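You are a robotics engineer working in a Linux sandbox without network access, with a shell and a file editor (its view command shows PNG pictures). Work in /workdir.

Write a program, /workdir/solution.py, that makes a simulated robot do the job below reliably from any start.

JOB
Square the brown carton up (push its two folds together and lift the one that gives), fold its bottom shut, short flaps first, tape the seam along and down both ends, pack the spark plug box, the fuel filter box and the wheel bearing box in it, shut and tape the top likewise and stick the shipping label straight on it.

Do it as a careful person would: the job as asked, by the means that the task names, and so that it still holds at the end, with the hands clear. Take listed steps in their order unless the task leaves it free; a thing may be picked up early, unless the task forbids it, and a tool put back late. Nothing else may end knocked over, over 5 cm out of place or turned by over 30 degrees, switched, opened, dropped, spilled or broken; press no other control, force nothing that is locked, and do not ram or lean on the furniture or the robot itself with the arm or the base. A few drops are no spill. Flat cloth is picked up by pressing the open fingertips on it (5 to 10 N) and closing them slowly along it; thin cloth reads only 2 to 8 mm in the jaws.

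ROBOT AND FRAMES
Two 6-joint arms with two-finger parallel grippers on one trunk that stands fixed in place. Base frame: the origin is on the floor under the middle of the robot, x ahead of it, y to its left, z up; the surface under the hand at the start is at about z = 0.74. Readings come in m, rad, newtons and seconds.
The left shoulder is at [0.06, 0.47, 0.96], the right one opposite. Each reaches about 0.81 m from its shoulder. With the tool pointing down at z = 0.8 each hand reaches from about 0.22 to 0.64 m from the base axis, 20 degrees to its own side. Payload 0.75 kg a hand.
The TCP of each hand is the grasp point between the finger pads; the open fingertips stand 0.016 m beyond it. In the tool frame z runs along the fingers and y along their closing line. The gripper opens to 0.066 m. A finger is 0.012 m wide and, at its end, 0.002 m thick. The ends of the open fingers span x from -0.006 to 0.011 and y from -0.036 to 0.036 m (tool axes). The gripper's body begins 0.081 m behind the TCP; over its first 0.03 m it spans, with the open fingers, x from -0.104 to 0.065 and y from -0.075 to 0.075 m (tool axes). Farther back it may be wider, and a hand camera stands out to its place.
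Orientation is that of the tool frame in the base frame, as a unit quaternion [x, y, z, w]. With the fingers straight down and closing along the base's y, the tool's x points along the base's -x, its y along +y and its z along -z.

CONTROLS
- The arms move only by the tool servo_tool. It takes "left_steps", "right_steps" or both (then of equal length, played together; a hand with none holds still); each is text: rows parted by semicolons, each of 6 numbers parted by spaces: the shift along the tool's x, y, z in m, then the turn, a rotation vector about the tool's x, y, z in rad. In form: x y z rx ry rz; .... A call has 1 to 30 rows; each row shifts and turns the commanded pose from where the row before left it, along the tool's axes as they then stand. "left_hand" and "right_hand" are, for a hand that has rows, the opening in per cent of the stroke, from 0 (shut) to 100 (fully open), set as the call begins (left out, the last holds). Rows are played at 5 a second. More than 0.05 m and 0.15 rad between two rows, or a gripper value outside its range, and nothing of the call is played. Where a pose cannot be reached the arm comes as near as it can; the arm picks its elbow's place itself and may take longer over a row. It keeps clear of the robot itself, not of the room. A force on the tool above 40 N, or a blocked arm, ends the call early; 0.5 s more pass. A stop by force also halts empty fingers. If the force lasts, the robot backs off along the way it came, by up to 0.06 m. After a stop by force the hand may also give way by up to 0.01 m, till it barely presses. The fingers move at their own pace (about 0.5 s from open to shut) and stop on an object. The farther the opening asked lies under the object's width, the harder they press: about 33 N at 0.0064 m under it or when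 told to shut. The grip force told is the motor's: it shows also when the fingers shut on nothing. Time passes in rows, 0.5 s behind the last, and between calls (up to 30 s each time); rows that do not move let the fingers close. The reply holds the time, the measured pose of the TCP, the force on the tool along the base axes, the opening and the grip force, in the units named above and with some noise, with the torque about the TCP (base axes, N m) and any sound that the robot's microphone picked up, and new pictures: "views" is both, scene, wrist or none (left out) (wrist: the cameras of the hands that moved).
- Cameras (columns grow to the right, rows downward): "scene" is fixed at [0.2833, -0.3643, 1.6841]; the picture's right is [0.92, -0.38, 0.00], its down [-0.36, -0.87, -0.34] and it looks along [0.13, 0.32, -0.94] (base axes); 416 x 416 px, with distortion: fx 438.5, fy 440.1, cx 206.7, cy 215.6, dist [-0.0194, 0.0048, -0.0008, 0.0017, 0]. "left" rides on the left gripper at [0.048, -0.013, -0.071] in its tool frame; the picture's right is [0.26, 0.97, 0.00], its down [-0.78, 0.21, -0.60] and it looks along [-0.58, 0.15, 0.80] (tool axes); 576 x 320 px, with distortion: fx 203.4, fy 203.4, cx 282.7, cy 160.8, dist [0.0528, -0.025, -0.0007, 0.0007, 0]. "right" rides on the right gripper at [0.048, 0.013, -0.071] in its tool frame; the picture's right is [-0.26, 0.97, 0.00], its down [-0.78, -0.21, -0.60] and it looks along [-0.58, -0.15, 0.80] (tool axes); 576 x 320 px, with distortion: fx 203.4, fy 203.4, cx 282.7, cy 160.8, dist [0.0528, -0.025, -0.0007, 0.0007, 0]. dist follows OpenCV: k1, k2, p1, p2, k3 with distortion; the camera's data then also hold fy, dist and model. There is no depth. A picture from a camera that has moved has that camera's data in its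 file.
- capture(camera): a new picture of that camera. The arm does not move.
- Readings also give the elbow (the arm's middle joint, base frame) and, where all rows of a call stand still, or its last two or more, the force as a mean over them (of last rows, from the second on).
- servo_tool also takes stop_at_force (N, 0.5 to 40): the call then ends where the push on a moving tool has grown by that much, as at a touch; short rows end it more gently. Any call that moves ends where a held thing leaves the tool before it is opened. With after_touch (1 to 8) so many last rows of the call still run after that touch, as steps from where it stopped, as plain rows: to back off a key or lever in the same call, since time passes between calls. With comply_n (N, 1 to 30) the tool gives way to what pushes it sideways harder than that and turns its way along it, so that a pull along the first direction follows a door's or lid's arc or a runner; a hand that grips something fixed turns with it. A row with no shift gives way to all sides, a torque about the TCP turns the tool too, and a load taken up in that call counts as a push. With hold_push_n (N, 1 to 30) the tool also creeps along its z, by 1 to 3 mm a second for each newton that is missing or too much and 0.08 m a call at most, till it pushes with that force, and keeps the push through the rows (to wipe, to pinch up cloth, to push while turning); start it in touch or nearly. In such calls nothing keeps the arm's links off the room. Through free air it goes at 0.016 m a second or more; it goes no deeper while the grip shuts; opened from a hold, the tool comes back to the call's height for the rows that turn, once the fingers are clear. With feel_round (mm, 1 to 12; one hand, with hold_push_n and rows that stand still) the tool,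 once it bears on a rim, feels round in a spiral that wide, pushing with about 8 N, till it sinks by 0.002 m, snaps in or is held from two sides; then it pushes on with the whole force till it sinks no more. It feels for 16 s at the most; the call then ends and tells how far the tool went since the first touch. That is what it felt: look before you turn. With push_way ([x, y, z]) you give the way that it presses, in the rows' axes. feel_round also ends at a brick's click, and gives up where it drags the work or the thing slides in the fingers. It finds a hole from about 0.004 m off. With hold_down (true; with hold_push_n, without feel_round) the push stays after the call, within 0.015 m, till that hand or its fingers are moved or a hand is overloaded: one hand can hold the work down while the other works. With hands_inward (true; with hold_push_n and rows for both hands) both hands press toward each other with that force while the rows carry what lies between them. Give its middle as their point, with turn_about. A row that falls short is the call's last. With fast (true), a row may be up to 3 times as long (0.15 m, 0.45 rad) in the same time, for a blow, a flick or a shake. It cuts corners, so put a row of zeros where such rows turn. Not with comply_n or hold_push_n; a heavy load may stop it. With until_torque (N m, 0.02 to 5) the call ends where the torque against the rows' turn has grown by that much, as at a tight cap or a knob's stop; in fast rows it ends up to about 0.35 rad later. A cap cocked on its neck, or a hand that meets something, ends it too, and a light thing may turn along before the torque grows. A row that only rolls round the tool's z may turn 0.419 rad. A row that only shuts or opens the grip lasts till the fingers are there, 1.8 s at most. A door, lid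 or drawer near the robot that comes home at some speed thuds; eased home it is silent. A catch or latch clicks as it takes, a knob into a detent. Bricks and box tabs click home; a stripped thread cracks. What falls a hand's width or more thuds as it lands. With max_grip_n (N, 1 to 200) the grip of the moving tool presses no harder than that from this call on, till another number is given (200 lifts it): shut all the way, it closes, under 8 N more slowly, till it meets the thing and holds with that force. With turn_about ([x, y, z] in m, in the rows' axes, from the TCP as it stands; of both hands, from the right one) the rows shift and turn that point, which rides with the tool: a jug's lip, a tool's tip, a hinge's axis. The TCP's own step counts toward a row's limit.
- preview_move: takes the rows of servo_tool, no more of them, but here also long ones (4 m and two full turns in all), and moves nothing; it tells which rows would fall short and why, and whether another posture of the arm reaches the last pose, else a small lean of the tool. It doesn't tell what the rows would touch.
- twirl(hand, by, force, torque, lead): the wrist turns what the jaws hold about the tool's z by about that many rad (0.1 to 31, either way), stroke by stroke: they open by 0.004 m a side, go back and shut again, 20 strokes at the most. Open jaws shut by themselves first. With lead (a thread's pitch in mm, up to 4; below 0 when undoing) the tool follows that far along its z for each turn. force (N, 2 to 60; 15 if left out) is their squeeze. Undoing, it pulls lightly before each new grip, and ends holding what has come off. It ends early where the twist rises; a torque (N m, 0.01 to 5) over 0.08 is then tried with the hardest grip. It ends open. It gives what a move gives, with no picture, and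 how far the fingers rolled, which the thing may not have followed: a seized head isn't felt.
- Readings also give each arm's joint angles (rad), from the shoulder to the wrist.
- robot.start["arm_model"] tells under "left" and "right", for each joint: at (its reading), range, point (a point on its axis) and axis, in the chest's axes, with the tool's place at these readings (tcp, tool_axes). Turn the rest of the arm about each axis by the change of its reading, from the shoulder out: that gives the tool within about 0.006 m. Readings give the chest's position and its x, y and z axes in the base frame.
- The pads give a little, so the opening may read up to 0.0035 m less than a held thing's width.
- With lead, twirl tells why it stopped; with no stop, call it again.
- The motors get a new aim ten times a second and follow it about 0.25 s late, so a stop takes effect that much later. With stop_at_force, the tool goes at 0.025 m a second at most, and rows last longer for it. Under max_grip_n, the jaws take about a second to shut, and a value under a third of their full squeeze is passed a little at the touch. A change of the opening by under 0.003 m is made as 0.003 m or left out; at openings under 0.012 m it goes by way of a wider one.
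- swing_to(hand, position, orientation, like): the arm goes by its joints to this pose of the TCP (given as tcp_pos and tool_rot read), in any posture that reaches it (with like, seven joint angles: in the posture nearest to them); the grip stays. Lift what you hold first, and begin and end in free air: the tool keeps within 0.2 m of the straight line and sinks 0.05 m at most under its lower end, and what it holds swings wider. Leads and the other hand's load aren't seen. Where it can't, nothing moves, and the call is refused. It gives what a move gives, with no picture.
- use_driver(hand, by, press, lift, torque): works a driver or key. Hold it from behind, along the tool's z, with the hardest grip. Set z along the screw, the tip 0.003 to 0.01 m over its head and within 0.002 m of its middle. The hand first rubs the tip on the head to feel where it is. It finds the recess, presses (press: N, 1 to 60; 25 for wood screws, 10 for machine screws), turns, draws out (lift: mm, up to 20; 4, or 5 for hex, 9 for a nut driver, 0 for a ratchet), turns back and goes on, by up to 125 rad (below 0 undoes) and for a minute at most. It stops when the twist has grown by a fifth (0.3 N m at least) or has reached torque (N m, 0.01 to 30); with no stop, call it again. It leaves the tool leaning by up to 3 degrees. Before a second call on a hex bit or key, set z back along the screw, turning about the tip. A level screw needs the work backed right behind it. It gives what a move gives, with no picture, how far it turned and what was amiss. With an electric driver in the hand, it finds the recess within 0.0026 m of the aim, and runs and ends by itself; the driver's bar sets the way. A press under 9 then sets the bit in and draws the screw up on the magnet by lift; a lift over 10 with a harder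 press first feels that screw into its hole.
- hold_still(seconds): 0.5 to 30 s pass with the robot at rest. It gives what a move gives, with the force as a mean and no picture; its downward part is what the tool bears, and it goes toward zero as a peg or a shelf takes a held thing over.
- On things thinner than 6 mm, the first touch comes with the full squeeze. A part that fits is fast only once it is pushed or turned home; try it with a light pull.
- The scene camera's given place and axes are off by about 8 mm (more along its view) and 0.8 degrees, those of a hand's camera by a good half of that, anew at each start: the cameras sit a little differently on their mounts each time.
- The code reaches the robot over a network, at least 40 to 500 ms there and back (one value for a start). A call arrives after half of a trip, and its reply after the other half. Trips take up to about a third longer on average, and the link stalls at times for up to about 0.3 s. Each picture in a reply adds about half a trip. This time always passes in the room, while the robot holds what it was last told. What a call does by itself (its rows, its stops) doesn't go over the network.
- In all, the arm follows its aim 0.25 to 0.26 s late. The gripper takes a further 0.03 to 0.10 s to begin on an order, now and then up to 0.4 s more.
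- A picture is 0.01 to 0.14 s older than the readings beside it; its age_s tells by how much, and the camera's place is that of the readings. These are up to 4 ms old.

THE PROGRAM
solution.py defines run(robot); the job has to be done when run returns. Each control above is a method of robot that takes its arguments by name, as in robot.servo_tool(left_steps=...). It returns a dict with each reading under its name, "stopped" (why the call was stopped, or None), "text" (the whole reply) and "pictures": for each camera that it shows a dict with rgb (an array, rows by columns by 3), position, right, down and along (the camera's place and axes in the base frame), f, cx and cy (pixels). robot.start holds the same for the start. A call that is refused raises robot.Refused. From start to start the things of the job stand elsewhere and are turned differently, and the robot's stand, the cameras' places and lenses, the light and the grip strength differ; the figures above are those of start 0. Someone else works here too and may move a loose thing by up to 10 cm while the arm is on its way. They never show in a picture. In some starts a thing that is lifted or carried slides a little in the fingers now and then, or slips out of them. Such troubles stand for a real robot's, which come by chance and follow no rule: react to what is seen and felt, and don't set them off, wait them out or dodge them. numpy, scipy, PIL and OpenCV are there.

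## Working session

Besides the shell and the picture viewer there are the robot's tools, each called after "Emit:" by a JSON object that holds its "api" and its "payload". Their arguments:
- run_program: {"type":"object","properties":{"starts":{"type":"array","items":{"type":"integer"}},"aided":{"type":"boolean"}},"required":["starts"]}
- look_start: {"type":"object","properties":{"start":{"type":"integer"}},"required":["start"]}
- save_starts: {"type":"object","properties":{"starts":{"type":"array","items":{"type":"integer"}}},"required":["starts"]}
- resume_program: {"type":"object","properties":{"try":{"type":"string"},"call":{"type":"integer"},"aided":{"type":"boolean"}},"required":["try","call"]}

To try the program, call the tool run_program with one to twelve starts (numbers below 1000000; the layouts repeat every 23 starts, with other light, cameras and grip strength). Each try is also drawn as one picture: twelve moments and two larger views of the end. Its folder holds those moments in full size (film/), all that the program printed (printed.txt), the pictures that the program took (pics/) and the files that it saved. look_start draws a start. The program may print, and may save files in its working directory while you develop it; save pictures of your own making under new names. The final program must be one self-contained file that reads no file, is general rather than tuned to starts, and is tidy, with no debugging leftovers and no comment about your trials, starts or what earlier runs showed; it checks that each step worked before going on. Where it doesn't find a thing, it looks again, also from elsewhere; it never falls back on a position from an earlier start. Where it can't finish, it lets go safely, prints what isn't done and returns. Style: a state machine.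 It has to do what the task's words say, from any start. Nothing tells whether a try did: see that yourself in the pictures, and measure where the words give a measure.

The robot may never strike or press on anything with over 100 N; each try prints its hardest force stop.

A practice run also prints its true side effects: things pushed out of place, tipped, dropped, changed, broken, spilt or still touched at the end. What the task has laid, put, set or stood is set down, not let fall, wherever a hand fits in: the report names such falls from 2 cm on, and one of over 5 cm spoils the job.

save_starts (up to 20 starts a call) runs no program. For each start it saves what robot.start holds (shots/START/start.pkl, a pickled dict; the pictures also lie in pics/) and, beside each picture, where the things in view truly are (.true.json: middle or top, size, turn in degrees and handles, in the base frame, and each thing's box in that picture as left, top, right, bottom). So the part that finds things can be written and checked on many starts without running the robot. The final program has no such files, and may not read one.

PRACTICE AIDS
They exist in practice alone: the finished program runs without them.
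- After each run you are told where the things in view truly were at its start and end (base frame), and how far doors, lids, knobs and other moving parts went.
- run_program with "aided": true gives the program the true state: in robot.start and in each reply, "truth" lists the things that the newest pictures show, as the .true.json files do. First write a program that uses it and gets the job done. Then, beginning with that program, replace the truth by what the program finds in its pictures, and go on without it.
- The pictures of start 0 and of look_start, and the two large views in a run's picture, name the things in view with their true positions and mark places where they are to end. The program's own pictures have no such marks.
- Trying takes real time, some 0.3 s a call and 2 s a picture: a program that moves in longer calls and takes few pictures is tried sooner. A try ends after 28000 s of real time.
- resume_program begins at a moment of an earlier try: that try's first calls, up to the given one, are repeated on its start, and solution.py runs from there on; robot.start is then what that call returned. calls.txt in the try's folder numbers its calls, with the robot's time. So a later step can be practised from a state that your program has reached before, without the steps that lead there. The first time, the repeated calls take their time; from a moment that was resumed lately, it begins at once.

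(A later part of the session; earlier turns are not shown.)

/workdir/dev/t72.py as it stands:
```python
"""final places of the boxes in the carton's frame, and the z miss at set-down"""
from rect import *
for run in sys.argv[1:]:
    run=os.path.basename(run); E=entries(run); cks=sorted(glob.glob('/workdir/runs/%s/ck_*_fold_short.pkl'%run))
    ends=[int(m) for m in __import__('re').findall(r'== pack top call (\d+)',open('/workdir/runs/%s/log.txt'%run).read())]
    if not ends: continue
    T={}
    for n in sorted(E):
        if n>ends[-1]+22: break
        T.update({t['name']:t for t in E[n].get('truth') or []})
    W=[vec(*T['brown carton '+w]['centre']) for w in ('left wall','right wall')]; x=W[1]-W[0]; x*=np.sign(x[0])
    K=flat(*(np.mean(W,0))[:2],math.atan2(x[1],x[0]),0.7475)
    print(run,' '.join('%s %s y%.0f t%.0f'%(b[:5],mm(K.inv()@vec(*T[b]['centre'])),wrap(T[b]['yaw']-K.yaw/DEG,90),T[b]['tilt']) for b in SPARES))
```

Emit:
{"api": "run_program", "payload": {"starts": [92,94,96,98,100,101,102,104,106,107,108,109], "aided": true}}

```text
start 92: the program ran to its end; ended at 1244 s after 844 calls; force stops 0; side effects: none; picture: runs/120_start92/film.png
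truly, at the start (base frame, m): spark plug box middle [0.336, -0.331, 0.759], turned -89.0 degrees; brown carton inside top [0.417, 0.08, 0.818], turned -82.0 degrees; fuel filter box middle [0.411, -0.354, 0.763], turned -89.0 degrees; wheel bearing box middle [0.414, -0.244, 0.758], turned -89.0 degrees; shipping label middle [0.541, -0.317, 0.821], turned -89.0 degrees; brown carton left bottom flap middle [0.372, 0.11, 0.748], turned to 0.0 degrees (shut 90.0, open 0.0); brown carton front bottom flap middle [0.373, 0.075, 0.742], turned to 0.0 degrees (shut 90.0, open 0.0); spares board middle [0.46, -0.298, 0.743], turned -89.0 degrees; brown carton left wall middle [0.456, 0.121, 0.748], turned to 2.0 degrees (shut 90.0, open 0.0); brown carton back bottom flap middle [0.393, -0.074, 0.751], turned to 0.0 degrees (shut 90.0, open 0.0); label feeder middle [0.567, -0.316, 0.783], turned -89.0 degrees; brown carton back wall middle [0.481, -0.062, 0.751], turned to 178.0 degrees (shut 90.0, open 0.0); brown carton left top flap middle [0.541, 0.132, 0.748], turned to 0.0 degrees (shut 90.0, open 0.0); brown carton front top flap middle [0.549, 0.098, 0.742], turned to 0.0 degrees (shut 90.0, open 0.0); brown carton back top flap middle [0.569, -0.051, 0.751], turned to 0.0 degrees (shut 90.0, open 0.0); red tape gun middle [0.501, 0.325, 0.775], turned 0.0 degrees
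truly, at the end (base frame, m): brown carton middle [0.359, 0.129, 0.792], turned 43.0 degrees; shipping label middle [0.439, 0.048, 0.849], turned -46.0 degrees; red tape gun middle [0.501, 0.326, 0.775], turned -1.0 degrees; spares board middle [0.46, -0.298, 0.743], turned -89.0 degrees; tape gun board middle [0.503, 0.324, 0.743], turned -90.0 degrees
truly, parts that move: brown carton left bottom flap turns from 90 (shut) to 0 (open) degrees: 0 at the start, 0 to 153.3 on the way, 89.6 at the end; brown carton front bottom flap turns from 90 (shut) to 0 (open) degrees: 0 at the start, -41.9 to 90.3 on the way, 87.3 at the end; brown carton left wall turns from 90 (shut) to 0 (open) degrees: 2 at the start, 2 to 135 on the way, 88.1 at the end; brown carton back bottom flap turns from 90 (shut) to 0 (open) degrees: 0 at the start, -41.6 to 90.3 on the way, 87.9 at the end; brown carton back wall turns from 90 (shut) to 0 (open) degrees: 178 at the start, 45 to 178 on the way, 91.9 at the end; brown carton left top flap turns from 90 (shut) to 0 (open) degrees: 0 at the start, 0 to 151.9 on the way, 90 at the end; brown carton front top flap turns from 90 (shut) to 0 (open) degrees: 0 at the start, -118.4 to 90.3 on the way, 90.3 at the end; brown carton back top flap turns from 90 (shut) to 0 (open) degrees: 0 at the start, -119.5 to 90.4 on the way, 90.3 at the end
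In fetch_gun: the move was stopped: stopped in row 8 (left hand): the held thing left the tool; the commanded pose is now the measured one.
In check_seam: the tape does not cover the seam and both ends.
In fetch_box: the move was stopped: stopped in row 4 (right hand): the held thing left the tool; the commanded pose is now the measured one.
The job is done.

start 94: the program ran to its end; ended at 1012 s after 740 calls; force stops 0; side effects: none; picture: runs/120_start94/film.png
truly, at the start (base frame, m): spark plug box middle [0.366, -0.309, 0.759], turned -91.0 degrees; brown carton inside top [0.421, 0.121, 0.818], turned -92.0 degrees; fuel filter box middle [0.44, -0.336, 0.763], turned -91.0 degrees; wheel bearing box middle [0.447, -0.226, 0.758], turned -91.0 degrees; shipping label middle [0.571, -0.303, 0.821], turned -91.0 degrees; spares board middle [0.491, -0.281, 0.743], turned -91.0 degrees; brown carton right bottom flap middle [0.374, -0.062, 0.744], turned to -0.0 degrees (shut 90.0, open 0.0); label feeder middle [0.597, -0.303, 0.783], turned -91.0 degrees; brown carton right wall middle [0.459, -0.066, 0.744], turned to 2.0 degrees (shut 90.0, open 0.0); brown carton back bottom flap middle [0.371, -0.027, 0.751], turned to 0.0 degrees (shut 90.0, open 0.0); brown carton back wall middle [0.46, -0.03, 0.751], turned to 178.0 degrees (shut 90.0, open 0.0); brown carton front bottom flap middle [0.377, 0.123, 0.742], turned to 0.0 degrees (shut 90.0, open 0.0); brown carton left bottom flap middle [0.382, 0.158, 0.748], turned to 0.0 degrees (shut 90.0, open 0.0); brown carton back top flap middle [0.549, -0.034, 0.751], turned to 0.0 degrees (shut 90.0, open 0.0); brown carton left wall middle [0.467, 0.154, 0.748], turned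 to 2.0 degrees (shut 90.0, open 0.0); brown carton left top flap middle [0.552, 0.151, 0.748], turned to 0.0 degrees (shut 90.0, open 0.0)
truly, at the end (base frame, m): brown carton middle [0.368, 0.123, 0.792], turned 43.0 degrees; shipping label middle [0.445, 0.042, 0.845], turned -47.0 degrees; red tape gun middle [0.548, 0.34, 0.775], turned 1.0 degrees
truly, parts that move: brown carton right bottom flap turns from 90 (shut) to 0 (open) degrees: -0 at the start, -0 to 152.3 on the way, 89.9 at the end; brown carton right wall turns from 90 (shut) to 0 (open) degrees: 2 at the start, 2 to 135 on the way, 88 at the end; brown carton back bottom flap turns from 90 (shut) to 0 (open) degrees: 0 at the start, -44.7 to 90.3 on the way, 90 at the end; brown carton back wall turns from 90 (shut) to 0 (open) degrees: 178 at the start, 45 to 178 on the way, 92 at the end; brown carton front bottom flap turns from 90 (shut) to 0 (open) degrees: 0 at the start, -44 to 90.3 on the way, 90.1 at the end; brown carton left bottom flap turns from 90 (shut) to 0 (open) degrees: 0 at the start, -0.8 to 153.4 on the way, 89.8 at the end; brown carton back top flap turns from 90 (shut) to 0 (open) degrees: 0 at the start, -113.1 to 90.3 on the way, 90.3 at the end; brown carton left wall turns from 90 (shut) to 0 (open) degrees: 2 at the start, 2 to 135 on the way, 88 at the end
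In square: the carton did not open between the hands.
In square: the carton did not open between the hands.
In fetch_box: there is no room for the fingers beside the fuel filter box.
In fetch_label: the label was not found.
The job is done.

start 96: the program ran to its end; ended at 887 s after 612 calls; force stops 0; side effects: none; picture: runs/120_start96/film.png
truly, at the start (base frame, m): spark plug box middle [0.299, -0.354, 0.759], turned -88.0 degrees; brown carton inside top [0.364, 0.077, 0.818], turned -67.0 degrees; fuel filter box middle [0.374, -0.377, 0.763], turned -88.0 degrees; wheel bearing box middle [0.376, -0.267, 0.758], turned -88.0 degrees; shipping label middle [0.503, -0.338, 0.821], turned -88.0 degrees; label feeder middle [0.529, -0.337, 0.783], turned -88.0 degrees; spares board middle [0.423, -0.32, 0.743], turned -88.0 degrees; brown carton left bottom flap middle [0.314, 0.094, 0.748], turned to 0.0 degrees (shut 90.0, open 0.0); brown carton front bottom flap middle [0.323, 0.06, 0.742], turned to 0.0 degrees (shut 90.0, open 0.0); brown carton left wall middle [0.392, 0.126, 0.748], turned to 2.0 degrees (shut 90.0, open 0.0); brown carton back bottom flap middle [0.381, -0.079, 0.751], turned to 0.0 degrees (shut 90.0, open 0.0); brown carton back wall middle [0.463, -0.045, 0.751], turned to 178.0 degrees (shut 90.0, open 0.0); brown carton left top flap middle [0.47, 0.159, 0.748], turned to 0.0 degrees (shut 90.0, open 0.0); brown carton front top flap middle [0.488, 0.128, 0.742], turned to 0.0 degrees (shut 90.0, open 0.0); brown carton back top flap middle [0.545, -0.011, 0.751], turned to 0.0 degrees (shut 90.0, open 0.0); carton leaflet middle [0.737, -0.063, 0.873], turned -89.0 degrees
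truly, at the end (base frame, m): brown carton middle [0.365, 0.126, 0.792], turned 43.0 degrees; shipping label middle [0.503, -0.338, 0.821], turned -88.0 degrees; red tape gun middle [0.407, 0.329, 0.775], turned 1.0 degrees; spares board middle [0.423, -0.32, 0.743], turned -88.0 degrees; tape gun board middle [0.409, 0.332, 0.743], turned -88.0 degrees; label feeder middle [0.529, -0.337, 0.783], turned -88.0 degrees
truly, parts that move: brown carton left bottom flap turns from 90 (shut) to 0 (open) degrees: 0 at the start, 0 to 152.9 on the way, 89.9 at the end; brown carton front bottom flap turns from 90 (shut) to 0 (open) degrees: 0 at the start, -40.2 to 90.3 on the way, 90.1 at the end; brown carton left wall turns from 90 (shut) to 0 (open) degrees: 2 at the start, 2 to 135 on the way, 87.9 at the end; brown carton back bottom flap turns from 90 (shut) to 0 (open) degrees: 0 at the start, -41.7 to 90.3 on the way, 90.1 at the end; brown carton back wall turns from 90 (shut) to 0 (open) degrees: 178 at the start, 45 to 178 on the way, 92.1 at the end; brown carton left top flap turns from 90 (shut) to 0 (open) degrees: 0 at the start, 0 to 153 on the way, 90.1 at the end; brown carton front top flap turns from 90 (shut) to 0 (open) degrees: 0 at the start, -114.2 to 90.3 on the way, 90.3 at the end; brown carton back top flap turns from 90 (shut) to 0 (open) degrees: 0 at the start, -113.7 to 90.3 on the way, 90.3 at the end
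In fetch_label: the label was not found.
In fetch_label: the label was not found.
In fetch_label: the label was not found.
In fetch_label: the label was not found.
Giving up after 4 tries at fetch_label.
Not done: stick the label straight on it.

start 98: the program ran to its end; ended at 1108 s after 722 calls; force stops 0; side effects: none; picture: runs/120_start98/film.png
truly, at the start (base frame, m): spark plug box middle [0.364, -0.306, 0.759], turned -89.0 degrees; brown carton inside top [0.425, 0.112, 0.819], turned -106.0 degrees; fuel filter box middle [0.44, -0.33, 0.763], turned -89.0 degrees; wheel bearing box middle [0.442, -0.22, 0.758], turned -89.0 degrees; shipping label middle [0.569, -0.292, 0.821], turned -89.0 degrees; brown carton back bottom flap middle [0.342, -0.02, 0.751], turned to 0.0 degrees (shut 90.0, open 0.0); spares board middle [0.489, -0.274, 0.743], turned -89.0 degrees; brown carton right bottom flap middle [0.336, -0.055, 0.745], turned to 0.0 degrees (shut 90.0, open 0.0); brown carton front bottom flap middle [0.383, 0.124, 0.742], turned to 0.2 degrees (shut 90.0, open 0.0); brown carton back wall middle [0.427, -0.045, 0.751], turned to 178.0 degrees (shut 90.0, open 0.0); brown carton left bottom flap middle [0.397, 0.157, 0.748], turned to 0.0 degrees (shut 90.0, open 0.0); label feeder middle [0.595, -0.291, 0.783], turned -89.0 degrees; brown carton back top flap middle [0.512, -0.069, 0.752], turned to -0.1 degrees (shut 90.0, open 0.0); brown carton left wall middle [0.478, 0.133, 0.749], turned to 2.0 degrees (shut 90.0, open 0.0); brown carton front top flap middle [0.554, 0.075, 0.742], turned to 0.0 degrees (shut 90.0, open 0.0); brown carton left top flap middle [0.56, 0.109, 0.749], turned to 0.0 degrees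 (shut 90.0, open 0.0)
truly, at the end (base frame, m): brown carton middle [0.364, 0.127, 0.792], turned 43.0 degrees; shipping label middle [0.569, -0.292, 0.821], turned -89.0 degrees; red tape gun middle [0.485, 0.378, 0.775], turned 4.0 degrees; tape gun board middle [0.486, 0.374, 0.743], turned -85.0 degrees
truly, parts that move: brown carton back bottom flap turns from 90 (shut) to 0 (open) degrees: 0 at the start, -43.3 to 90.3 on the way, 90 at the end; brown carton right bottom flap turns from 90 (shut) to 0 (open) degrees: 0 at the start, 0 to 152.5 on the way, 89.9 at the end; brown carton front bottom flap turns from 90 (shut) to 0 (open) degrees: 0.2 at the start, -43.8 to 90.3 on the way, 90.1 at the end; brown carton back wall turns from 90 (shut) to 0 (open) degrees: 178 at the start, 45 to 178 on the way, 92.6 at the end; brown carton left bottom flap turns from 90 (shut) to 0 (open) degrees: 0 at the start, 0 to 153.5 on the way, 89.8 at the end; brown carton back top flap turns from 90 (shut) to 0 (open) degrees: -0.1 at the start, -111.5 to 90.3 on the way, 90.3 at the end; brown carton left wall turns from 90 (shut) to 0 (open) degrees: 2 at the start, 2 to 135 on the way, 87.4 at the end; brown carton front top flap turns from 90 (shut) to 0 (open) degrees: 0 at the start, -114.8 to 90.3 on the way, 90.3 at the end
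In tape: the roller has left its way.
In check_seam: the tape does not cover the seam and both ends.
In fold_long: a long flap got away from the fingers.
Giving up after 4 tries at fold_long.
Not done: shut and tape its top; stick the label straight on it.

start 100: the program ran to its end; ended at 954 s after 666 calls; force stops 0; side effects: none; picture: runs/120_start100/film.png
truly, at the start (base frame, m): spark plug box middle [0.349, -0.247, 0.759], turned -176.0 degrees; brown carton inside top [0.407, 0.082, 0.818], turned -98.0 degrees; fuel filter box middle [0.329, -0.324, 0.763], turned -176.0 degrees; wheel bearing box middle [0.439, -0.322, 0.758], turned -176.0 degrees; shipping label middle [0.372, -0.451, 0.821], turned -176.0 degrees; brown carton left bottom flap middle [0.371, 0.122, 0.748], turned to 0.0 degrees (shut 90.0, open 0.0); brown carton front bottom flap middle [0.363, 0.088, 0.742], turned to 0.0 degrees (shut 90.0, open 0.0); brown carton left wall middle [0.455, 0.111, 0.748], turned to 2.0 degrees (shut 90.0, open 0.0); brown carton back bottom flap middle [0.343, -0.061, 0.751], turned to 0.0 degrees (shut 90.0, open 0.0); brown carton back wall middle [0.431, -0.072, 0.751], turned to 178.0 degrees (shut 90.0, open 0.0); spares board middle [0.387, -0.37, 0.743], turned -176.0 degrees; brown carton left top flap middle [0.54, 0.1, 0.748], turned to 0.0 degrees (shut 90.0, open 0.0); brown carton front top flap middle [0.539, 0.064, 0.742], turned to 0.0 degrees (shut 90.0, open 0.0); brown carton back top flap middle [0.519, -0.084, 0.751], turned to 0.0 degrees (shut 90.0, open 0.0); label feeder middle [0.374, -0.477, 0.783], turned -176.0 degrees; red tape gun middle [0.463, 0.329, 0.775], turned -4.0 degrees
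truly, at the end (base frame, m): brown carton middle [0.371, 0.117, 0.792], turned 42.0 degrees; shipping label middle [0.45, 0.039, 0.845], turned -47.0 degrees; label feeder middle [0.374, -0.477, 0.783], turned -176.0 degrees; spares board middle [0.387, -0.37, 0.743], turned -176.0 degrees; red tape gun middle [0.454, 0.323, 0.775], turned -5.0 degrees; tape gun board middle [0.464, 0.328, 0.743], turned -94.0 degrees
truly, parts that move: brown carton left bottom flap turns from 90 (shut) to 0 (open) degrees: 0 at the start, 0 to 153.5 on the way, 89.9 at the end; brown carton front bottom flap turns from 90 (shut) to 0 (open) degrees: 0 at the start, -45.5 to 90.3 on the way, 90.1 at the end; brown carton left wall turns from 90 (shut) to 0 (open) degrees: 2 at the start, 2 to 135 on the way, 89.3 at the end; brown carton back bottom flap turns from 90 (shut) to 0 (open) degrees: 0 at the start, -39.8 to 90.3 on the way, 90.1 at the end; brown carton back wall turns from 90 (shut) to 0 (open) degrees: 178 at the start, 45 to 178 on the way, 90.7 at the end; brown carton left top flap turns from 90 (shut) to 0 (open) degrees: 0 at the start, 0 to 153.2 on the way, 90 at the end; brown carton front top flap turns from 90 (shut) to 0 (open) degrees: 0 at the start, -114.2 to 90.3 on the way, 90.3 at the end; brown carton back top flap turns from 90 (shut) to 0 (open) degrees: 0 at the start, -113.5 to 90.3 on the way, 90.3 at the end
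In fetch_label: the label was not found.
The job is done.

start 101: the program ran to its end; ended at 850 s after 596 calls; force stops 0; side effects: none; picture: runs/120_start101/film.png
truly, at the start (base frame, m): spark plug box middle [0.339, -0.313, 0.759], turned -88.0 degrees; brown carton inside top [0.446, 0.092, 0.819], turned -96.0 degrees; fuel filter box middle [0.414, -0.336, 0.763], turned -88.0 degrees; wheel bearing box middle [0.416, -0.226, 0.758], turned -88.0 degrees; shipping label middle [0.543, -0.296, 0.821], turned -88.0 degrees; spares board middle [0.463, -0.279, 0.743], turned -88.0 degrees; brown carton back bottom flap middle [0.385, -0.052, 0.751], turned to 0.0 degrees (shut 90.0, open 0.0); label feeder middle [0.569, -0.296, 0.783], turned -88.0 degrees; brown carton back wall middle [0.473, -0.062, 0.752], turned to 178.0 degrees (shut 90.0, open 0.0); brown carton front bottom flap middle [0.402, 0.097, 0.742], turned to 0.1 degrees (shut 90.0, open 0.0); brown carton left bottom flap middle [0.41, 0.131, 0.748], turned to 0.0 degrees (shut 90.0, open 0.0); brown carton back top flap middle [0.562, -0.072, 0.752], turned to 0.0 degrees (shut 90.0, open 0.0); brown carton left wall middle [0.494, 0.122, 0.749], turned to 2.0 degrees (shut 90.0, open 0.0); brown carton left top flap middle [0.578, 0.112, 0.749], turned to 0.0 degrees (shut 90.0, open 0.0); brown carton front top flap middle [0.578, 0.077, 0.742], turned to 0.0 degrees (shut 90.0, open 0.0)
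truly, at the end (base frame, m): brown carton middle [0.373, 0.12, 0.792], turned 42.0 degrees; shipping label middle [0.451, 0.039, 0.845], turned -48.0 degrees; spares board middle [0.463, -0.279, 0.743], turned -88.0 degrees; red tape gun middle [0.536, 0.343, 0.775], turned -6.0 degrees; tape gun board middle [0.535, 0.347, 0.743], turned -97.0 degrees
truly, parts that move: brown carton back bottom flap turns from 90 (shut) to 0 (open) degrees: 0 at the start, -45.2 to 90.3 on the way, 90 at the end; brown carton back wall turns from 90 (shut) to 0 (open) degrees: 178 at the start, 45 to 178 on the way, 91.4 at the end; brown carton front bottom flap turns from 90 (shut) to 0 (open) degrees: 0.1 at the start, -42.5 to 90.3 on the way, 90 at the end; brown carton left bottom flap turns from 90 (shut) to 0 (open) degrees: 0 at the start, 0 to 153.6 on the way, 89.9 at the end; brown carton back top flap turns from 90 (shut) to 0 (open) degrees: 0 at the start, -113.9 to 90.3 on the way, 90.3 at the end; brown carton left wall turns from 90 (shut) to 0 (open) degrees: 2 at the start, 2 to 135 on the way, 88.6 at the end; brown carton left top flap turns from 90 (shut) to 0 (open) degrees: 0 at the start, 0 to 152.9 on the way, 90 at the end; brown carton front top flap turns from 90 (shut) to 0 (open) degrees: 0 at the start, -115.5 to 90.3 on the way, 90.3 at the end
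The job is done.

start 102: the program ran to its end; ended at 1274 s after 706 calls; force stops 0; side effects: none; picture: runs/120_start102/film.png
truly, at the start (base frame, m): spark plug box middle [0.364, -0.362, 0.759], turned -92.0 degrees; brown carton inside top [0.395, 0.058, 0.818], turned -75.0 degrees; fuel filter box middle [0.438, -0.39, 0.763], turned -92.0 degrees; wheel bearing box middle [0.447, -0.28, 0.758], turned -92.0 degrees; shipping label middle [0.57, -0.359, 0.821], turned -92.0 degrees; brown carton front bottom flap middle [0.352, 0.047, 0.742], turned to 0.0 degrees (shut 90.0, open 0.0); brown carton left bottom flap middle [0.347, 0.082, 0.748], turned to 0.0 degrees (shut 90.0, open 0.0); brown carton back bottom flap middle [0.391, -0.098, 0.751], turned to 0.0 degrees (shut 90.0, open 0.0); brown carton left wall middle [0.429, 0.103, 0.748], turned to 2.0 degrees (shut 90.0, open 0.0); brown carton back wall middle [0.476, -0.075, 0.751], turned to 178.0 degrees (shut 90.0, open 0.0); brown carton right bottom flap middle [0.403, -0.131, 0.744], turned to -0.0 degrees (shut 90.0, open 0.0); brown carton right wall middle [0.485, -0.11, 0.744], turned to 2.0 degrees (shut 90.0, open 0.0); brown carton left top flap middle [0.511, 0.125, 0.748], turned to 0.0 degrees (shut 90.0, open 0.0); brown carton front top flap middle [0.524, 0.092, 0.742], turned to 0.0 degrees (shut 90.0, open 0.0); brown carton back top flap middle [0.562, -0.053, 0.751], turned to 0.0 degrees (shut 90.0, open 0.0); label feeder middle [0.596, -0.36, 0.783], turned -92.0 degrees
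truly, at the end (base frame, m): brown carton middle [0.372, 0.117, 0.792], turned 42.0 degrees; shipping label middle [0.45, 0.035, 0.845], turned -47.0 degrees; spares board middle [0.49, -0.336, 0.743], turned -92.0 degrees; red tape gun middle [0.491, 0.301, 0.775], turned -2.0 degrees; tape gun board middle [0.492, 0.307, 0.743], turned -89.0 degrees
truly, parts that move: brown carton front bottom flap turns from 90 (shut) to 0 (open) degrees: 0 at the start, -42.8 to 90.3 on the way, 90.1 at the end; brown carton left bottom flap turns from 90 (shut) to 0 (open) degrees: 0 at the start, -0.8 to 152.8 on the way, 89.9 at the end; brown carton back bottom flap turns from 90 (shut) to 0 (open) degrees: 0 at the start, -41.6 to 90.3 on the way, 90.1 at the end; brown carton left wall turns from 90 (shut) to 0 (open) degrees: 2 at the start, 2 to 135 on the way, 88.4 at the end; brown carton back wall turns from 90 (shut) to 0 (open) degrees: 178 at the start, 45 to 178 on the way, 91.6 at the end; brown carton right bottom flap turns from 90 (shut) to 0 (open) degrees: -0 at the start, -0 to 152.5 on the way, 89.7 at the end; brown carton right wall turns from 90 (shut) to 0 (open) degrees: 2 at the start, 2 to 135 on the way, 88.4 at the end; brown carton left top flap turns from 90 (shut) to 0 (open) degrees: 0 at the start, -0.5 to 152.6 on the way, 90 at the end
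In square: the carton did not open between the hands.
The job is done.

start 104: the program ran to its end; ended at 1010 s after 731 calls; force stops 1, the hardest at 46 N; side effects: none; picture: runs/120_start104/film.png
truly, at the start (base frame, m): spark plug box middle [0.287, -0.316, 0.759], turned -88.0 degrees; brown carton inside top [0.367, 0.108, 0.818], turned -84.0 degrees; fuel filter box middle [0.362, -0.338, 0.763], turned -88.0 degrees; wheel bearing box middle [0.364, -0.228, 0.758], turned -88.0 degrees; shipping label middle [0.491, -0.298, 0.821], turned -88.0 degrees; brown carton back bottom flap middle [0.339, -0.046, 0.751], turned to 0.0 degrees (shut 90.0, open 0.0); brown carton front bottom flap middle [0.323, 0.103, 0.742], turned to 0.0 degrees (shut 90.0, open 0.0); label feeder middle [0.517, -0.297, 0.783], turned -88.0 degrees; brown carton left bottom flap middle [0.324, 0.139, 0.748], turned to 0.0 degrees (shut 90.0, open 0.0); spares board middle [0.41, -0.281, 0.743], turned -88.0 degrees; brown carton right bottom flap middle [0.346, -0.08, 0.744], turned to -0.0 degrees (shut 90.0, open 0.0); brown carton back wall middle [0.427, -0.037, 0.751], turned to 178.0 degrees (shut 90.0, open 0.0); brown carton left wall middle [0.408, 0.147, 0.748], turned to 2.0 degrees (shut 90.0, open 0.0); brown carton back top flap middle [0.516, -0.027, 0.751], turned to 0.0 degrees (shut 90.0, open 0.0); brown carton left top flap middle [0.492, 0.156, 0.748], turned to 0.0 degrees (shut 90.0, open 0.0); brown carton front top flap middle [0.5, 0.122, 0.742], turned to 0.0 degrees (shut 90.0, open 0.0)
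truly, at the end (base frame, m): brown carton middle [0.368, 0.123, 0.792], turned 43.0 degrees; shipping label middle [0.444, 0.041, 0.845], turned -46.0 degrees; red tape gun middle [0.514, 0.351, 0.775], turned 7.0 degrees; spares board middle [0.411, -0.281, 0.743], turned -88.0 degrees; tape gun board middle [0.52, 0.353, 0.743], turned -80.0 degrees; label feeder middle [0.517, -0.297, 0.783], turned -88.0 degrees
truly, parts that move: brown carton back bottom flap turns from 90 (shut) to 0 (open) degrees: 0 at the start, -44 to 90.3 on the way, 90 at the end; brown carton front bottom flap turns from 90 (shut) to 0 (open) degrees: 0 at the start, -45.1 to 90.3 on the way, 90.1 at the end; brown carton left bottom flap turns from 90 (shut) to 0 (open) degrees: 0 at the start, 0 to 153.3 on the way, 89.9 at the end; brown carton right bottom flap turns from 90 (shut) to 0 (open) degrees: -0 at the start, -0 to 152.6 on the way, 89.8 at the end; brown carton back wall turns from 90 (shut) to 0 (open) degrees: 178 at the start, 45 to 178 on the way, 91.2 at the end; brown carton left wall turns from 90 (shut) to 0 (open) degrees: 2 at the start, 2 to 135 on the way, 88.8 at the end; brown carton back top flap turns from 90 (shut) to 0 (open) degrees: 0 at the start, -115.5 to 90.3 on the way, 90.3 at the end; brown carton left top flap turns from 90 (shut) to 0 (open) degrees: 0 at the start, 0 to 152.8 on the way, 90 at the end
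In lay_down: the move was stopped: stopped (left hand): the force on the tool passed its limit at 46 N (the readings are from after the stop); the commanded pose is now the measured one.
In fetch_label: the label was not found.
The job is done.

start 106: the program ran to its end; ended at 840 s after 539 calls; force stops 0; side effects: none; picture: runs/120_start106/film.png
truly, at the start (base frame, m): spark plug box middle [0.346, -0.32, 0.759], turned -92.0 degrees; brown carton inside top [0.421, 0.09, 0.818], turned -96.0 degrees; fuel filter box middle [0.42, -0.347, 0.763], turned -92.0 degrees; wheel bearing box middle [0.428, -0.238, 0.758], turned -92.0 degrees; shipping label middle [0.551, -0.316, 0.821], turned -92.0 degrees; brown carton left bottom flap middle [0.385, 0.13, 0.748], turned to 0.0 degrees (shut 90.0, open 0.0); brown carton front bottom flap middle [0.377, 0.095, 0.742], turned to 0.0 degrees (shut 90.0, open 0.0); brown carton left wall middle [0.469, 0.121, 0.748], turned to 2.0 degrees (shut 90.0, open 0.0); brown carton back bottom flap middle [0.362, -0.054, 0.751], turned to 0.0 degrees (shut 90.0, open 0.0); brown carton back wall middle [0.45, -0.063, 0.751], turned to 178.0 degrees (shut 90.0, open 0.0); spares board middle [0.472, -0.294, 0.743], turned -92.0 degrees; brown carton left top flap middle [0.554, 0.112, 0.748], turned to 0.0 degrees (shut 90.0, open 0.0); brown carton front top flap middle [0.554, 0.077, 0.742], turned to 0.0 degrees (shut 90.0, open 0.0); label feeder middle [0.577, -0.317, 0.783], turned -92.0 degrees; brown carton back top flap middle [0.539, -0.072, 0.751], turned to 0.0 degrees (shut 90.0, open 0.0); red tape gun middle [0.495, 0.353, 0.775], turned 0.0 degrees
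truly, at the end (base frame, m): brown carton middle [0.371, 0.121, 0.792], turned 43.0 degrees; fuel filter box middle [0.459, 0.06, 0.763], turned 43.0 degrees; wheel bearing box middle [0.392, 0.033, 0.759], turned -47.0 degrees; shipping label middle [0.551, -0.316, 0.821], turned -92.0 degrees; red tape gun middle [0.493, 0.354, 0.775], turned 0.0 degrees; tape gun board middle [0.496, 0.352, 0.743], turned -90.0 degrees; spares board middle [0.472, -0.294, 0.743], turned -92.0 degrees
truly, parts that move: brown carton left bottom flap turns from 90 (shut) to 0 (open) degrees: 0 at the start, 0 to 153.4 on the way, 89.7 at the end; brown carton front bottom flap turns from 90 (shut) to 0 (open) degrees: 0 at the start, -41.9 to 90.3 on the way, 90.1 at the end; brown carton left wall turns from 90 (shut) to 0 (open) degrees: 2 at the start, 2 to 135 on the way, 88 at the end; brown carton back bottom flap turns from 90 (shut) to 0 (open) degrees: 0 at the start, -42.3 to 90.3 on the way, 90 at the end; brown carton back wall turns from 90 (shut) to 0 (open) degrees: 178 at the start, 45 to 178 on the way, 92 at the end; brown carton left top flap turns from 90 (shut) to 0 (open) degrees: 0 at the start, 0 to 152.7 on the way, 88.3 at the end; brown carton front top flap turns from 90 (shut) to 0 (open) degrees: 0 at the start, -114.7 to 90.3 on the way, 44.1 at the end; brown carton back top flap turns from 90 (shut) to 0 (open) degrees: 0 at the start, -114.5 to 90.3 on the way, 43.9 at the end
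In fold_long: a long flap got away from the fingers.
In fold_long: a long flap got away from the fingers.
In fold_long: a long flap got away from the fingers.
Giving up after 4 tries at fold_long.
Not done: shut and tape its top; stick the label straight on it.

start 107: the program ran to its end; ended at 1087 s after 636 calls; force stops 0; side effects: none; picture: runs/120_start107/film.png
truly, at the start (base frame, m): spark plug box middle [0.362, -0.313, 0.759], turned -86.0 degrees; brown carton inside top [0.437, 0.076, 0.819], turned -89.0 degrees; fuel filter box middle [0.438, -0.334, 0.763], turned -86.0 degrees; wheel bearing box middle [0.436, -0.224, 0.758], turned -86.0 degrees; shipping label middle [0.566, -0.291, 0.821], turned -86.0 degrees; brown carton front bottom flap middle [0.393, 0.075, 0.742], turned to 0.0 degrees (shut 90.0, open 0.0); brown carton left bottom flap middle [0.396, 0.11, 0.749], turned to 0.0 degrees (shut 90.0, open 0.0); brown carton back bottom flap middle [0.396, -0.075, 0.752], turned to 0.0 degrees (shut 90.0, open 0.0); spares board middle [0.484, -0.276, 0.743], turned -86.0 degrees; brown carton left wall middle [0.481, 0.112, 0.749], turned to 2.0 degrees (shut 90.0, open 0.0); brown carton back wall middle [0.485, -0.073, 0.752], turned to 178.0 degrees (shut 90.0, open 0.0); label feeder middle [0.592, -0.289, 0.783], turned -86.0 degrees; brown carton back top flap middle [0.574, -0.071, 0.752], turned to 0.0 degrees (shut 90.0, open 0.0); brown carton left top flap middle [0.566, 0.114, 0.749], turned to 0.0 degrees (shut 90.0, open 0.0); brown carton front top flap middle [0.571, 0.079, 0.742], turned to 0.0 degrees (shut 90.0, open 0.0)
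truly, at the end (base frame, m): brown carton middle [0.367, 0.119, 0.792], turned 42.0 degrees; shipping label middle [0.444, 0.038, 0.845], turned -47.0 degrees; red tape gun middle [0.527, 0.34, 0.775], turned 13.0 degrees; spares board middle [0.484, -0.275, 0.743], turned -86.0 degrees
truly, parts that move: brown carton front bottom flap turns from 90 (shut) to 0 (open) degrees: 0 at the start, -43.5 to 90.3 on the way, 90.1 at the end; brown carton left bottom flap turns from 90 (shut) to 0 (open) degrees: 0 at the start, 0 to 153.4 on the way, 89.9 at the end; brown carton back bottom flap turns from 90 (shut) to 0 (open) degrees: 0 at the start, -42.9 to 90.3 on the way, 90 at the end; brown carton left wall turns from 90 (shut) to 0 (open) degrees: 2 at the start, 2 to 135 on the way, 87.9 at the end; brown carton back wall turns from 90 (shut) to 0 (open) degrees: 178 at the start, 45 to 178 on the way, 92.1 at the end; brown carton back top flap turns from 90 (shut) to 0 (open) degrees: 0 at the start, -113.9 to 90.3 on the way, 90.3 at the end; brown carton left top flap turns from 90 (shut) to 0 (open) degrees: 0 at the start, 0 to 153 on the way, 90 at the end; brown carton front top flap turns from 90 (shut) to 0 (open) degrees: 0 at the start, -114.4 to 90.3 on the way, 90.3 at the end
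The job is done.

start 108: the program ran to its end; ended at 944 s after 665 calls; force stops 0; side effects: none; picture: runs/120_start108/film.png
truly, at the start (base frame, m): spark plug box middle [0.36, -0.302, 0.759], turned -90.0 degrees; brown carton inside top [0.443, 0.101, 0.818], turned -92.0 degrees; fuel filter box middle [0.436, -0.327, 0.763], turned -90.0 degrees; wheel bearing box middle [0.44, -0.217, 0.758], turned -90.0 degrees; shipping label middle [0.565, -0.292, 0.821], turned -90.0 degrees; spares board middle [0.485, -0.272, 0.743], turned -90.0 degrees; label feeder middle [0.591, -0.292, 0.783], turned -90.0 degrees; brown carton right wall middle [0.481, -0.086, 0.744], turned to 2.0 degrees (shut 90.0, open 0.0); brown carton right bottom flap middle [0.397, -0.082, 0.744], turned to -0.0 degrees (shut 90.0, open 0.0); brown carton left bottom flap middle [0.404, 0.138, 0.748], turned to 0.0 degrees (shut 90.0, open 0.0); brown carton front bottom flap middle [0.399, 0.103, 0.742], turned to 0.0 degrees (shut 90.0, open 0.0); brown carton back wall middle [0.483, -0.05, 0.751], turned to 178.0 degrees (shut 90.0, open 0.0); brown carton back bottom flap middle [0.394, -0.047, 0.751], turned to 0.0 degrees (shut 90.0, open 0.0); brown carton back top flap middle [0.572, -0.053, 0.751], turned to 0.0 degrees (shut 90.0, open 0.0); brown carton left wall middle [0.489, 0.135, 0.748], turned to 2.0 degrees (shut 90.0, open 0.0); washing tub middle [0.67, -0.565, 0.79], turned 180.0 degrees
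truly, at the end (base frame, m): brown carton middle [0.365, 0.116, 0.792], turned 42.0 degrees; shipping label middle [0.443, 0.034, 0.845], turned -47.0 degrees; red tape gun middle [0.477, 0.332, 0.775], turned -3.0 degrees; tape gun board middle [0.481, 0.328, 0.743], turned -94.0 degrees
truly, parts that move: brown carton right wall turns from 90 (shut) to 0 (open) degrees: 2 at the start, 2 to 135 on the way, 88.4 at the end; brown carton right bottom flap turns from 90 (shut) to 0 (open) degrees: -0 at the start, -0 to 152.5 on the way, 89.8 at the end; brown carton left bottom flap turns from 90 (shut) to 0 (open) degrees: 0 at the start, 0 to 153.4 on the way, 89.9 at the end; brown carton front bottom flap turns from 90 (shut) to 0 (open) degrees: 0 at the start, -44.8 to 90.3 on the way, 90.1 at the end; brown carton back wall turns from 90 (shut) to 0 (open) degrees: 178 at the start, 45 to 178 on the way, 91.6 at the end; brown carton back bottom flap turns from 90 (shut) to 0 (open) degrees: 0 at the start, -40.2 to 90.3 on the way, 90.1 at the end; brown carton back top flap turns from 90 (shut) to 0 (open) degrees: 0 at the start, -114.7 to 90.3 on the way, 90.3 at the end; brown carton left wall turns from 90 (shut) to 0 (open) degrees: 2 at the start, 2 to 135 on the way, 88.4 at the end
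In fold_long: a long flap got away from the fingers.
The job is done.

start 109: the program ran to its end; ended at 1196 s after 707 calls; force stops 0; side effects: none; picture: runs/120_start109/film.png
truly, at the start (base frame, m): spark plug box middle [0.357, -0.323, 0.759], turned -88.0 degrees; brown carton inside top [0.392, 0.097, 0.818], turned -85.0 degrees; fuel filter box middle [0.433, -0.346, 0.763], turned -88.0 degrees; wheel bearing box middle [0.434, -0.236, 0.758], turned -88.0 degrees; shipping label middle [0.562, -0.306, 0.821], turned -88.0 degrees; brown carton back bottom flap middle [0.362, -0.057, 0.751], turned to 0.0 degrees (shut 90.0, open 0.0); brown carton front bottom flap middle [0.348, 0.093, 0.742], turned to 0.0 degrees (shut 90.0, open 0.0); brown carton left bottom flap middle [0.349, 0.128, 0.748], turned to 0.0 degrees (shut 90.0, open 0.0); brown carton right bottom flap middle [0.369, -0.091, 0.744], turned to -0.0 degrees (shut 90.0, open 0.0); brown carton back wall middle [0.45, -0.049, 0.751], turned to 178.0 degrees (shut 90.0, open 0.0); spares board middle [0.481, -0.289, 0.743], turned -88.0 degrees; brown carton left wall middle [0.434, 0.136, 0.748], turned to 2.0 degrees (shut 90.0, open 0.0); label feeder middle [0.588, -0.305, 0.783], turned -88.0 degrees; brown carton right wall middle [0.453, -0.084, 0.744], turned to 2.0 degrees (shut 90.0, open 0.0); brown carton back top flap middle [0.539, -0.041, 0.751], turned to 0.0 degrees (shut 90.0, open 0.0); brown carton front top flap middle [0.525, 0.109, 0.742], turned to 0.0 degrees (shut 90.0, open 0.0)
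truly, at the end (base frame, m): brown carton middle [0.371, 0.12, 0.792], turned 42.0 degrees; shipping label middle [0.562, -0.306, 0.821], turned -88.0 degrees; red tape gun middle [0.523, 0.336, 0.775], turned 7.0 degrees; spares board middle [0.481, -0.289, 0.743], turned -88.0 degrees; tape gun board middle [0.533, 0.342, 0.743], turned -81.0 degrees
truly, parts that move: brown carton back bottom flap turns from 90 (shut) to 0 (open) degrees: 0 at the start, -41.8 to 90.3 on the way, 90 at the end; brown carton front bottom flap turns from 90 (shut) to 0 (open) degrees: 0 at the start, -42.9 to 90.3 on the way, 90.1 at the end; brown carton left bottom flap turns from 90 (shut) to 0 (open) degrees: 0 at the start, -0.1 to 154.2 on the way, 89.9 at the end; brown carton right bottom flap turns from 90 (shut) to 0 (open) degrees: -0 at the start, -0 to 153.2 on the way, 89.8 at the end; brown carton back wall turns from 90 (shut) to 0 (open) degrees: 178 at the start, 45 to 178 on the way, 92 at the end; brown carton left wall turns from 90 (shut) to 0 (open) degrees: 2 at the start, 2 to 135 on the way, 88 at the end; brown carton right wall turns from 90 (shut) to 0 (open) degrees: 2 at the start, 2 to 135 on the way, 88 at the end; brown carton back top flap turns from 90 (shut) to 0 (open) degrees: 0 at the start, -114.7 to 90.3 on the way, 90.3 at the end
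In square: the carton did not open between the hands.
In fetch_label: the label was not found.
In fetch_label: the label was not found.
In fetch_label: the label was not found.
In fetch_label: the label was not found.
Giving up after 4 tries at fetch_label.
Not done: stick the label straight on it.
```

```bash
cd /workdir; grep -h -A5 "== fetch_label" runs/120_start96/log.txt | head -8 | cut -c1-150; for s in 106 108 98; do echo "--- $s"; grep -v "stops so" runs/120_start$s/log.txt | grep -B5 -A1 "a long flap got" | cut -c1-190 | head -24; done; cd dev; python3 t72.py ../runs/120*
```

```text
== fetch_label top call 541 t808
 544 fit label NO v2 1.00/2 d2,0.1 [506, -340, 821] h1.2 TRUE [503, -338, 821] y-88
 544 fit label NO v2 0.07/45 d12,0.6 [723, -232, 821] h31.1 TRUE [503, -338, 821] y-88
 547 fit label NO v2 1.00/6 d2,0.3 [506, -340, 821] h1.4 TRUE [503, -338, 821] y-88
 547 fit label NO v2 1.00/6 d2,2.0 [506, -340, 821] h1.7 TRUE [503, -338, 821] y-88
 550 fit label NO v2 1.00/6 d2,0.1 [506, -340, 821] h1.2 TRUE [503, -338, 821] y-88
--
== fetch_label top call 559 t829
--- 106
 437 fit carton ok v3 0.77/567 d1,0.4 [423, 63, 792] h42.9 [2, 86, 88, 43, 42] TRUE [426, 68, 792] h42.5 s2.0 Bb90 Bt42 Ft43 Lb90 Lt88 Rt88
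== place top call 438 t674
== fold_long top call 438 t674
 447 fit carton ok v3 0.77/332 d1,0.1 [423, 65, 792] h43.0 [1, 88, 86, 44, 42] TRUE [426, 68, 792] h42.5 s2.0 Bb90 Bt42 Ft43 Lb90 Lt88 Rt88
 459 fit carton ok v2 0.82/391 d1,0.0 [424, 65, 792] h43.0 [1, 90, 88, 77, 88] TRUE [427, 68, 792] h42.6 s2.1 Bt90 Ft90 Lt90 Rt90
TROUBLE fold_long top call 459 a long flap got away from the fingers ['p7_carton.py", line 312, in fold_long']
TRUE [427, 68, 792] h42.6 s2.1 Bt90 Ft90 Lt90 Rt90
== find_carton top call 468 t715
== place top call 473 t735
== fold_long top call 473 t735
 482 fit carton ok v3 0.81/320 d1,0.1 [423, 64, 792] h43.1 [1, 88, 86, 45, 44] TRUE [427, 68, 792] h42.8 s1.6 Bb90 Bt44 Ft44 Lb90 Lt88 Rt88
 494 fit carton ok v2 0.83/382 d2,0.3 [423, 66, 792] h43.5 [1, 90, 88, 76, 88] TRUE [426, 70, 792] h43.2 s1.5 Bt90 Ft90 Lt90 Rt90
TROUBLE fold_long top call 494 a long flap got away from the fingers ['p7_carton.py", line 312, in fold_long']
TRUE [426, 70, 792] h43.2 s1.5 Bt90 Ft90 Lt90 Rt90
== find_carton top call 503 t773
== place top call 508 t788
== fold_long top call 508 t788
 514 fit carton ok v3 0.83/323 d0,0.4 [422, 64, 792] h43.7 [1, 90, 85, 45, 44] TRUE [426, 68, 792] h43.0 s1.7 Bb90 Bt44 Ft44 Lb90 Lt88 Rt88
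 524 fit carton ok v2 0.84/399 d0,0.1 [422, 64, 792] h43.6 [1, 90, 90, 75, 88] TRUE [426, 68, 792] h43.4 s1.9 Bt90 Ft90 Lt90 Rt90
TROUBLE fold_long top call 524 a long flap got away from the fingers ['p7_carton.py", line 312, in fold_long']
TRUE [426, 68, 792] h43.4 s1.9 Bt90 Ft90 Lt90 Rt90
--- 108
 451 fit carton ok v3 0.87/387 d2,0.4 [343, 17, 792] h22.8 [2, 87, 87, -63, -62] TRUE [341, 18, 792] h22.7 s1.9 Bb90 Bt-64 Fb90 Ft-64 Lb90 Lt88 Rt86
== fold_long top call 452 t617
 461 fit carton ok v3 0.87/436 d1,0.4 [342, 17, 792] h23.3 [2, 89, 83, -62, -63] TRUE [341, 18, 792] h22.7 s1.9 Bb90 Bt-64 Fb90 Ft-64 Lt88 Rb90 Rt86
 466 exp a flap does not give: l[0, 1, 1] F[-4, 6, 7] r[-4, 4, 7] F[-6, -6, 9]
 473 fit carton ok v2 0.68/247 d20,0.3 [329, 32, 792] h22.9 [2, 89, 89, 47, 87] TRUE [327, 33, 792] h22.6 s1.3 Bt90 Fb90 Ft38 Lt90 Rb90 Rt90
TROUBLE fold_long top call 473 a long flap got away from the fingers ['p7_carton.py", line 312, in fold_long']
TRUE [327, 33, 792] h22.6 s1.3 Bt90 Fb90 Ft38 Lt90 Rb90 Rt90
--- 98
== find_carton top call 614 t935
== place top call 619 t952
== fold_long top call 619 t952
 628 fit carton ok v3 0.62/379 d0,0.1 [421, 71, 792] h44.1 [1, 89, 85, 72, 75] TRUE [414, 74, 792] h44.1 s2.2 Bt90 Ft90 Lt90 Rt90
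 638 fit carton ok v2 0.62/407 d0,0.3 [421, 70, 792] h44.4 [1, 90, 89, 101, 79] TRUE [414, 74, 792] h44.1 s2.2 Bt90 Ft90 Lt90 Rt90
TROUBLE fold_long top call 638 a long flap got away from the fingers ['p7_carton.py", line 312, in fold_long']
TRUE [414, 74, 792] h44.1 s2.2 Bt90 Ft90 Lt90 Rt90
120_start100 spark [28, 14, 12] y-1 t4 fuel  [20, -28, 15] y-1 t4 wheel [-47, -1, 11] y-0 t0
120_start101 spark [26, 16, 12] y1 t4 fuel  [14, -26, 15] y-0 t4 wheel [-48, -2, 11] y1 t0
120_start102 spark [33, 13, 12] y-1 t4 fuel  [19, -28, 15] y1 t4 wheel [-46, -1, 11] y0 t0
120_start104 spark [30, 15, 12] y0 t4 fuel  [17, -27, 15] y0 t4 wheel [-44, -1, 11] y0 t0
120_start106 spark [29, 17, 12] y-1 t4 fuel  [20, -27, 15] y-1 t4 wheel [-47, -1, 11] y0 t0
120_start107 spark [31, 12, 12] y-0 t4 fuel  [16, -27, 15] y-0 t4 wheel [-50, -1, 11] y-0 t0
120_start108 spark [30, 16, 12] y0 t4 fuel  [19, -28, 15] y-1 t4 wheel [-48, -1, 11] y0 t0
120_start109 spark [25, 17, 12] y1 t4 fuel  [20, -27, 15] y-0 t4 wheel [-52, -1, 11] y2 t0
120_start92 spark [32, 45, 13] y-8 t6 fuel  [17, -27, 19] y3 t6 wheel [-46, 2, 15] y1 t3
120_start94 spark [27, 13, 12] y-0 t4 fuel  [17, -29, 15] y-0 t4 wheel [-47, -1, 11] y1 t0
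120_start96 spark [25, 14, 12] y1 t4 fuel  [16, -26, 15] y-0 t4 wheel [-48, 0, 11] y-0 t0
120_start98 spark [28, 15, 12] y0 t4 fuel  [16, -27, 15] y-1 t4 wheel [-51, -1, 11] y0 t0
```

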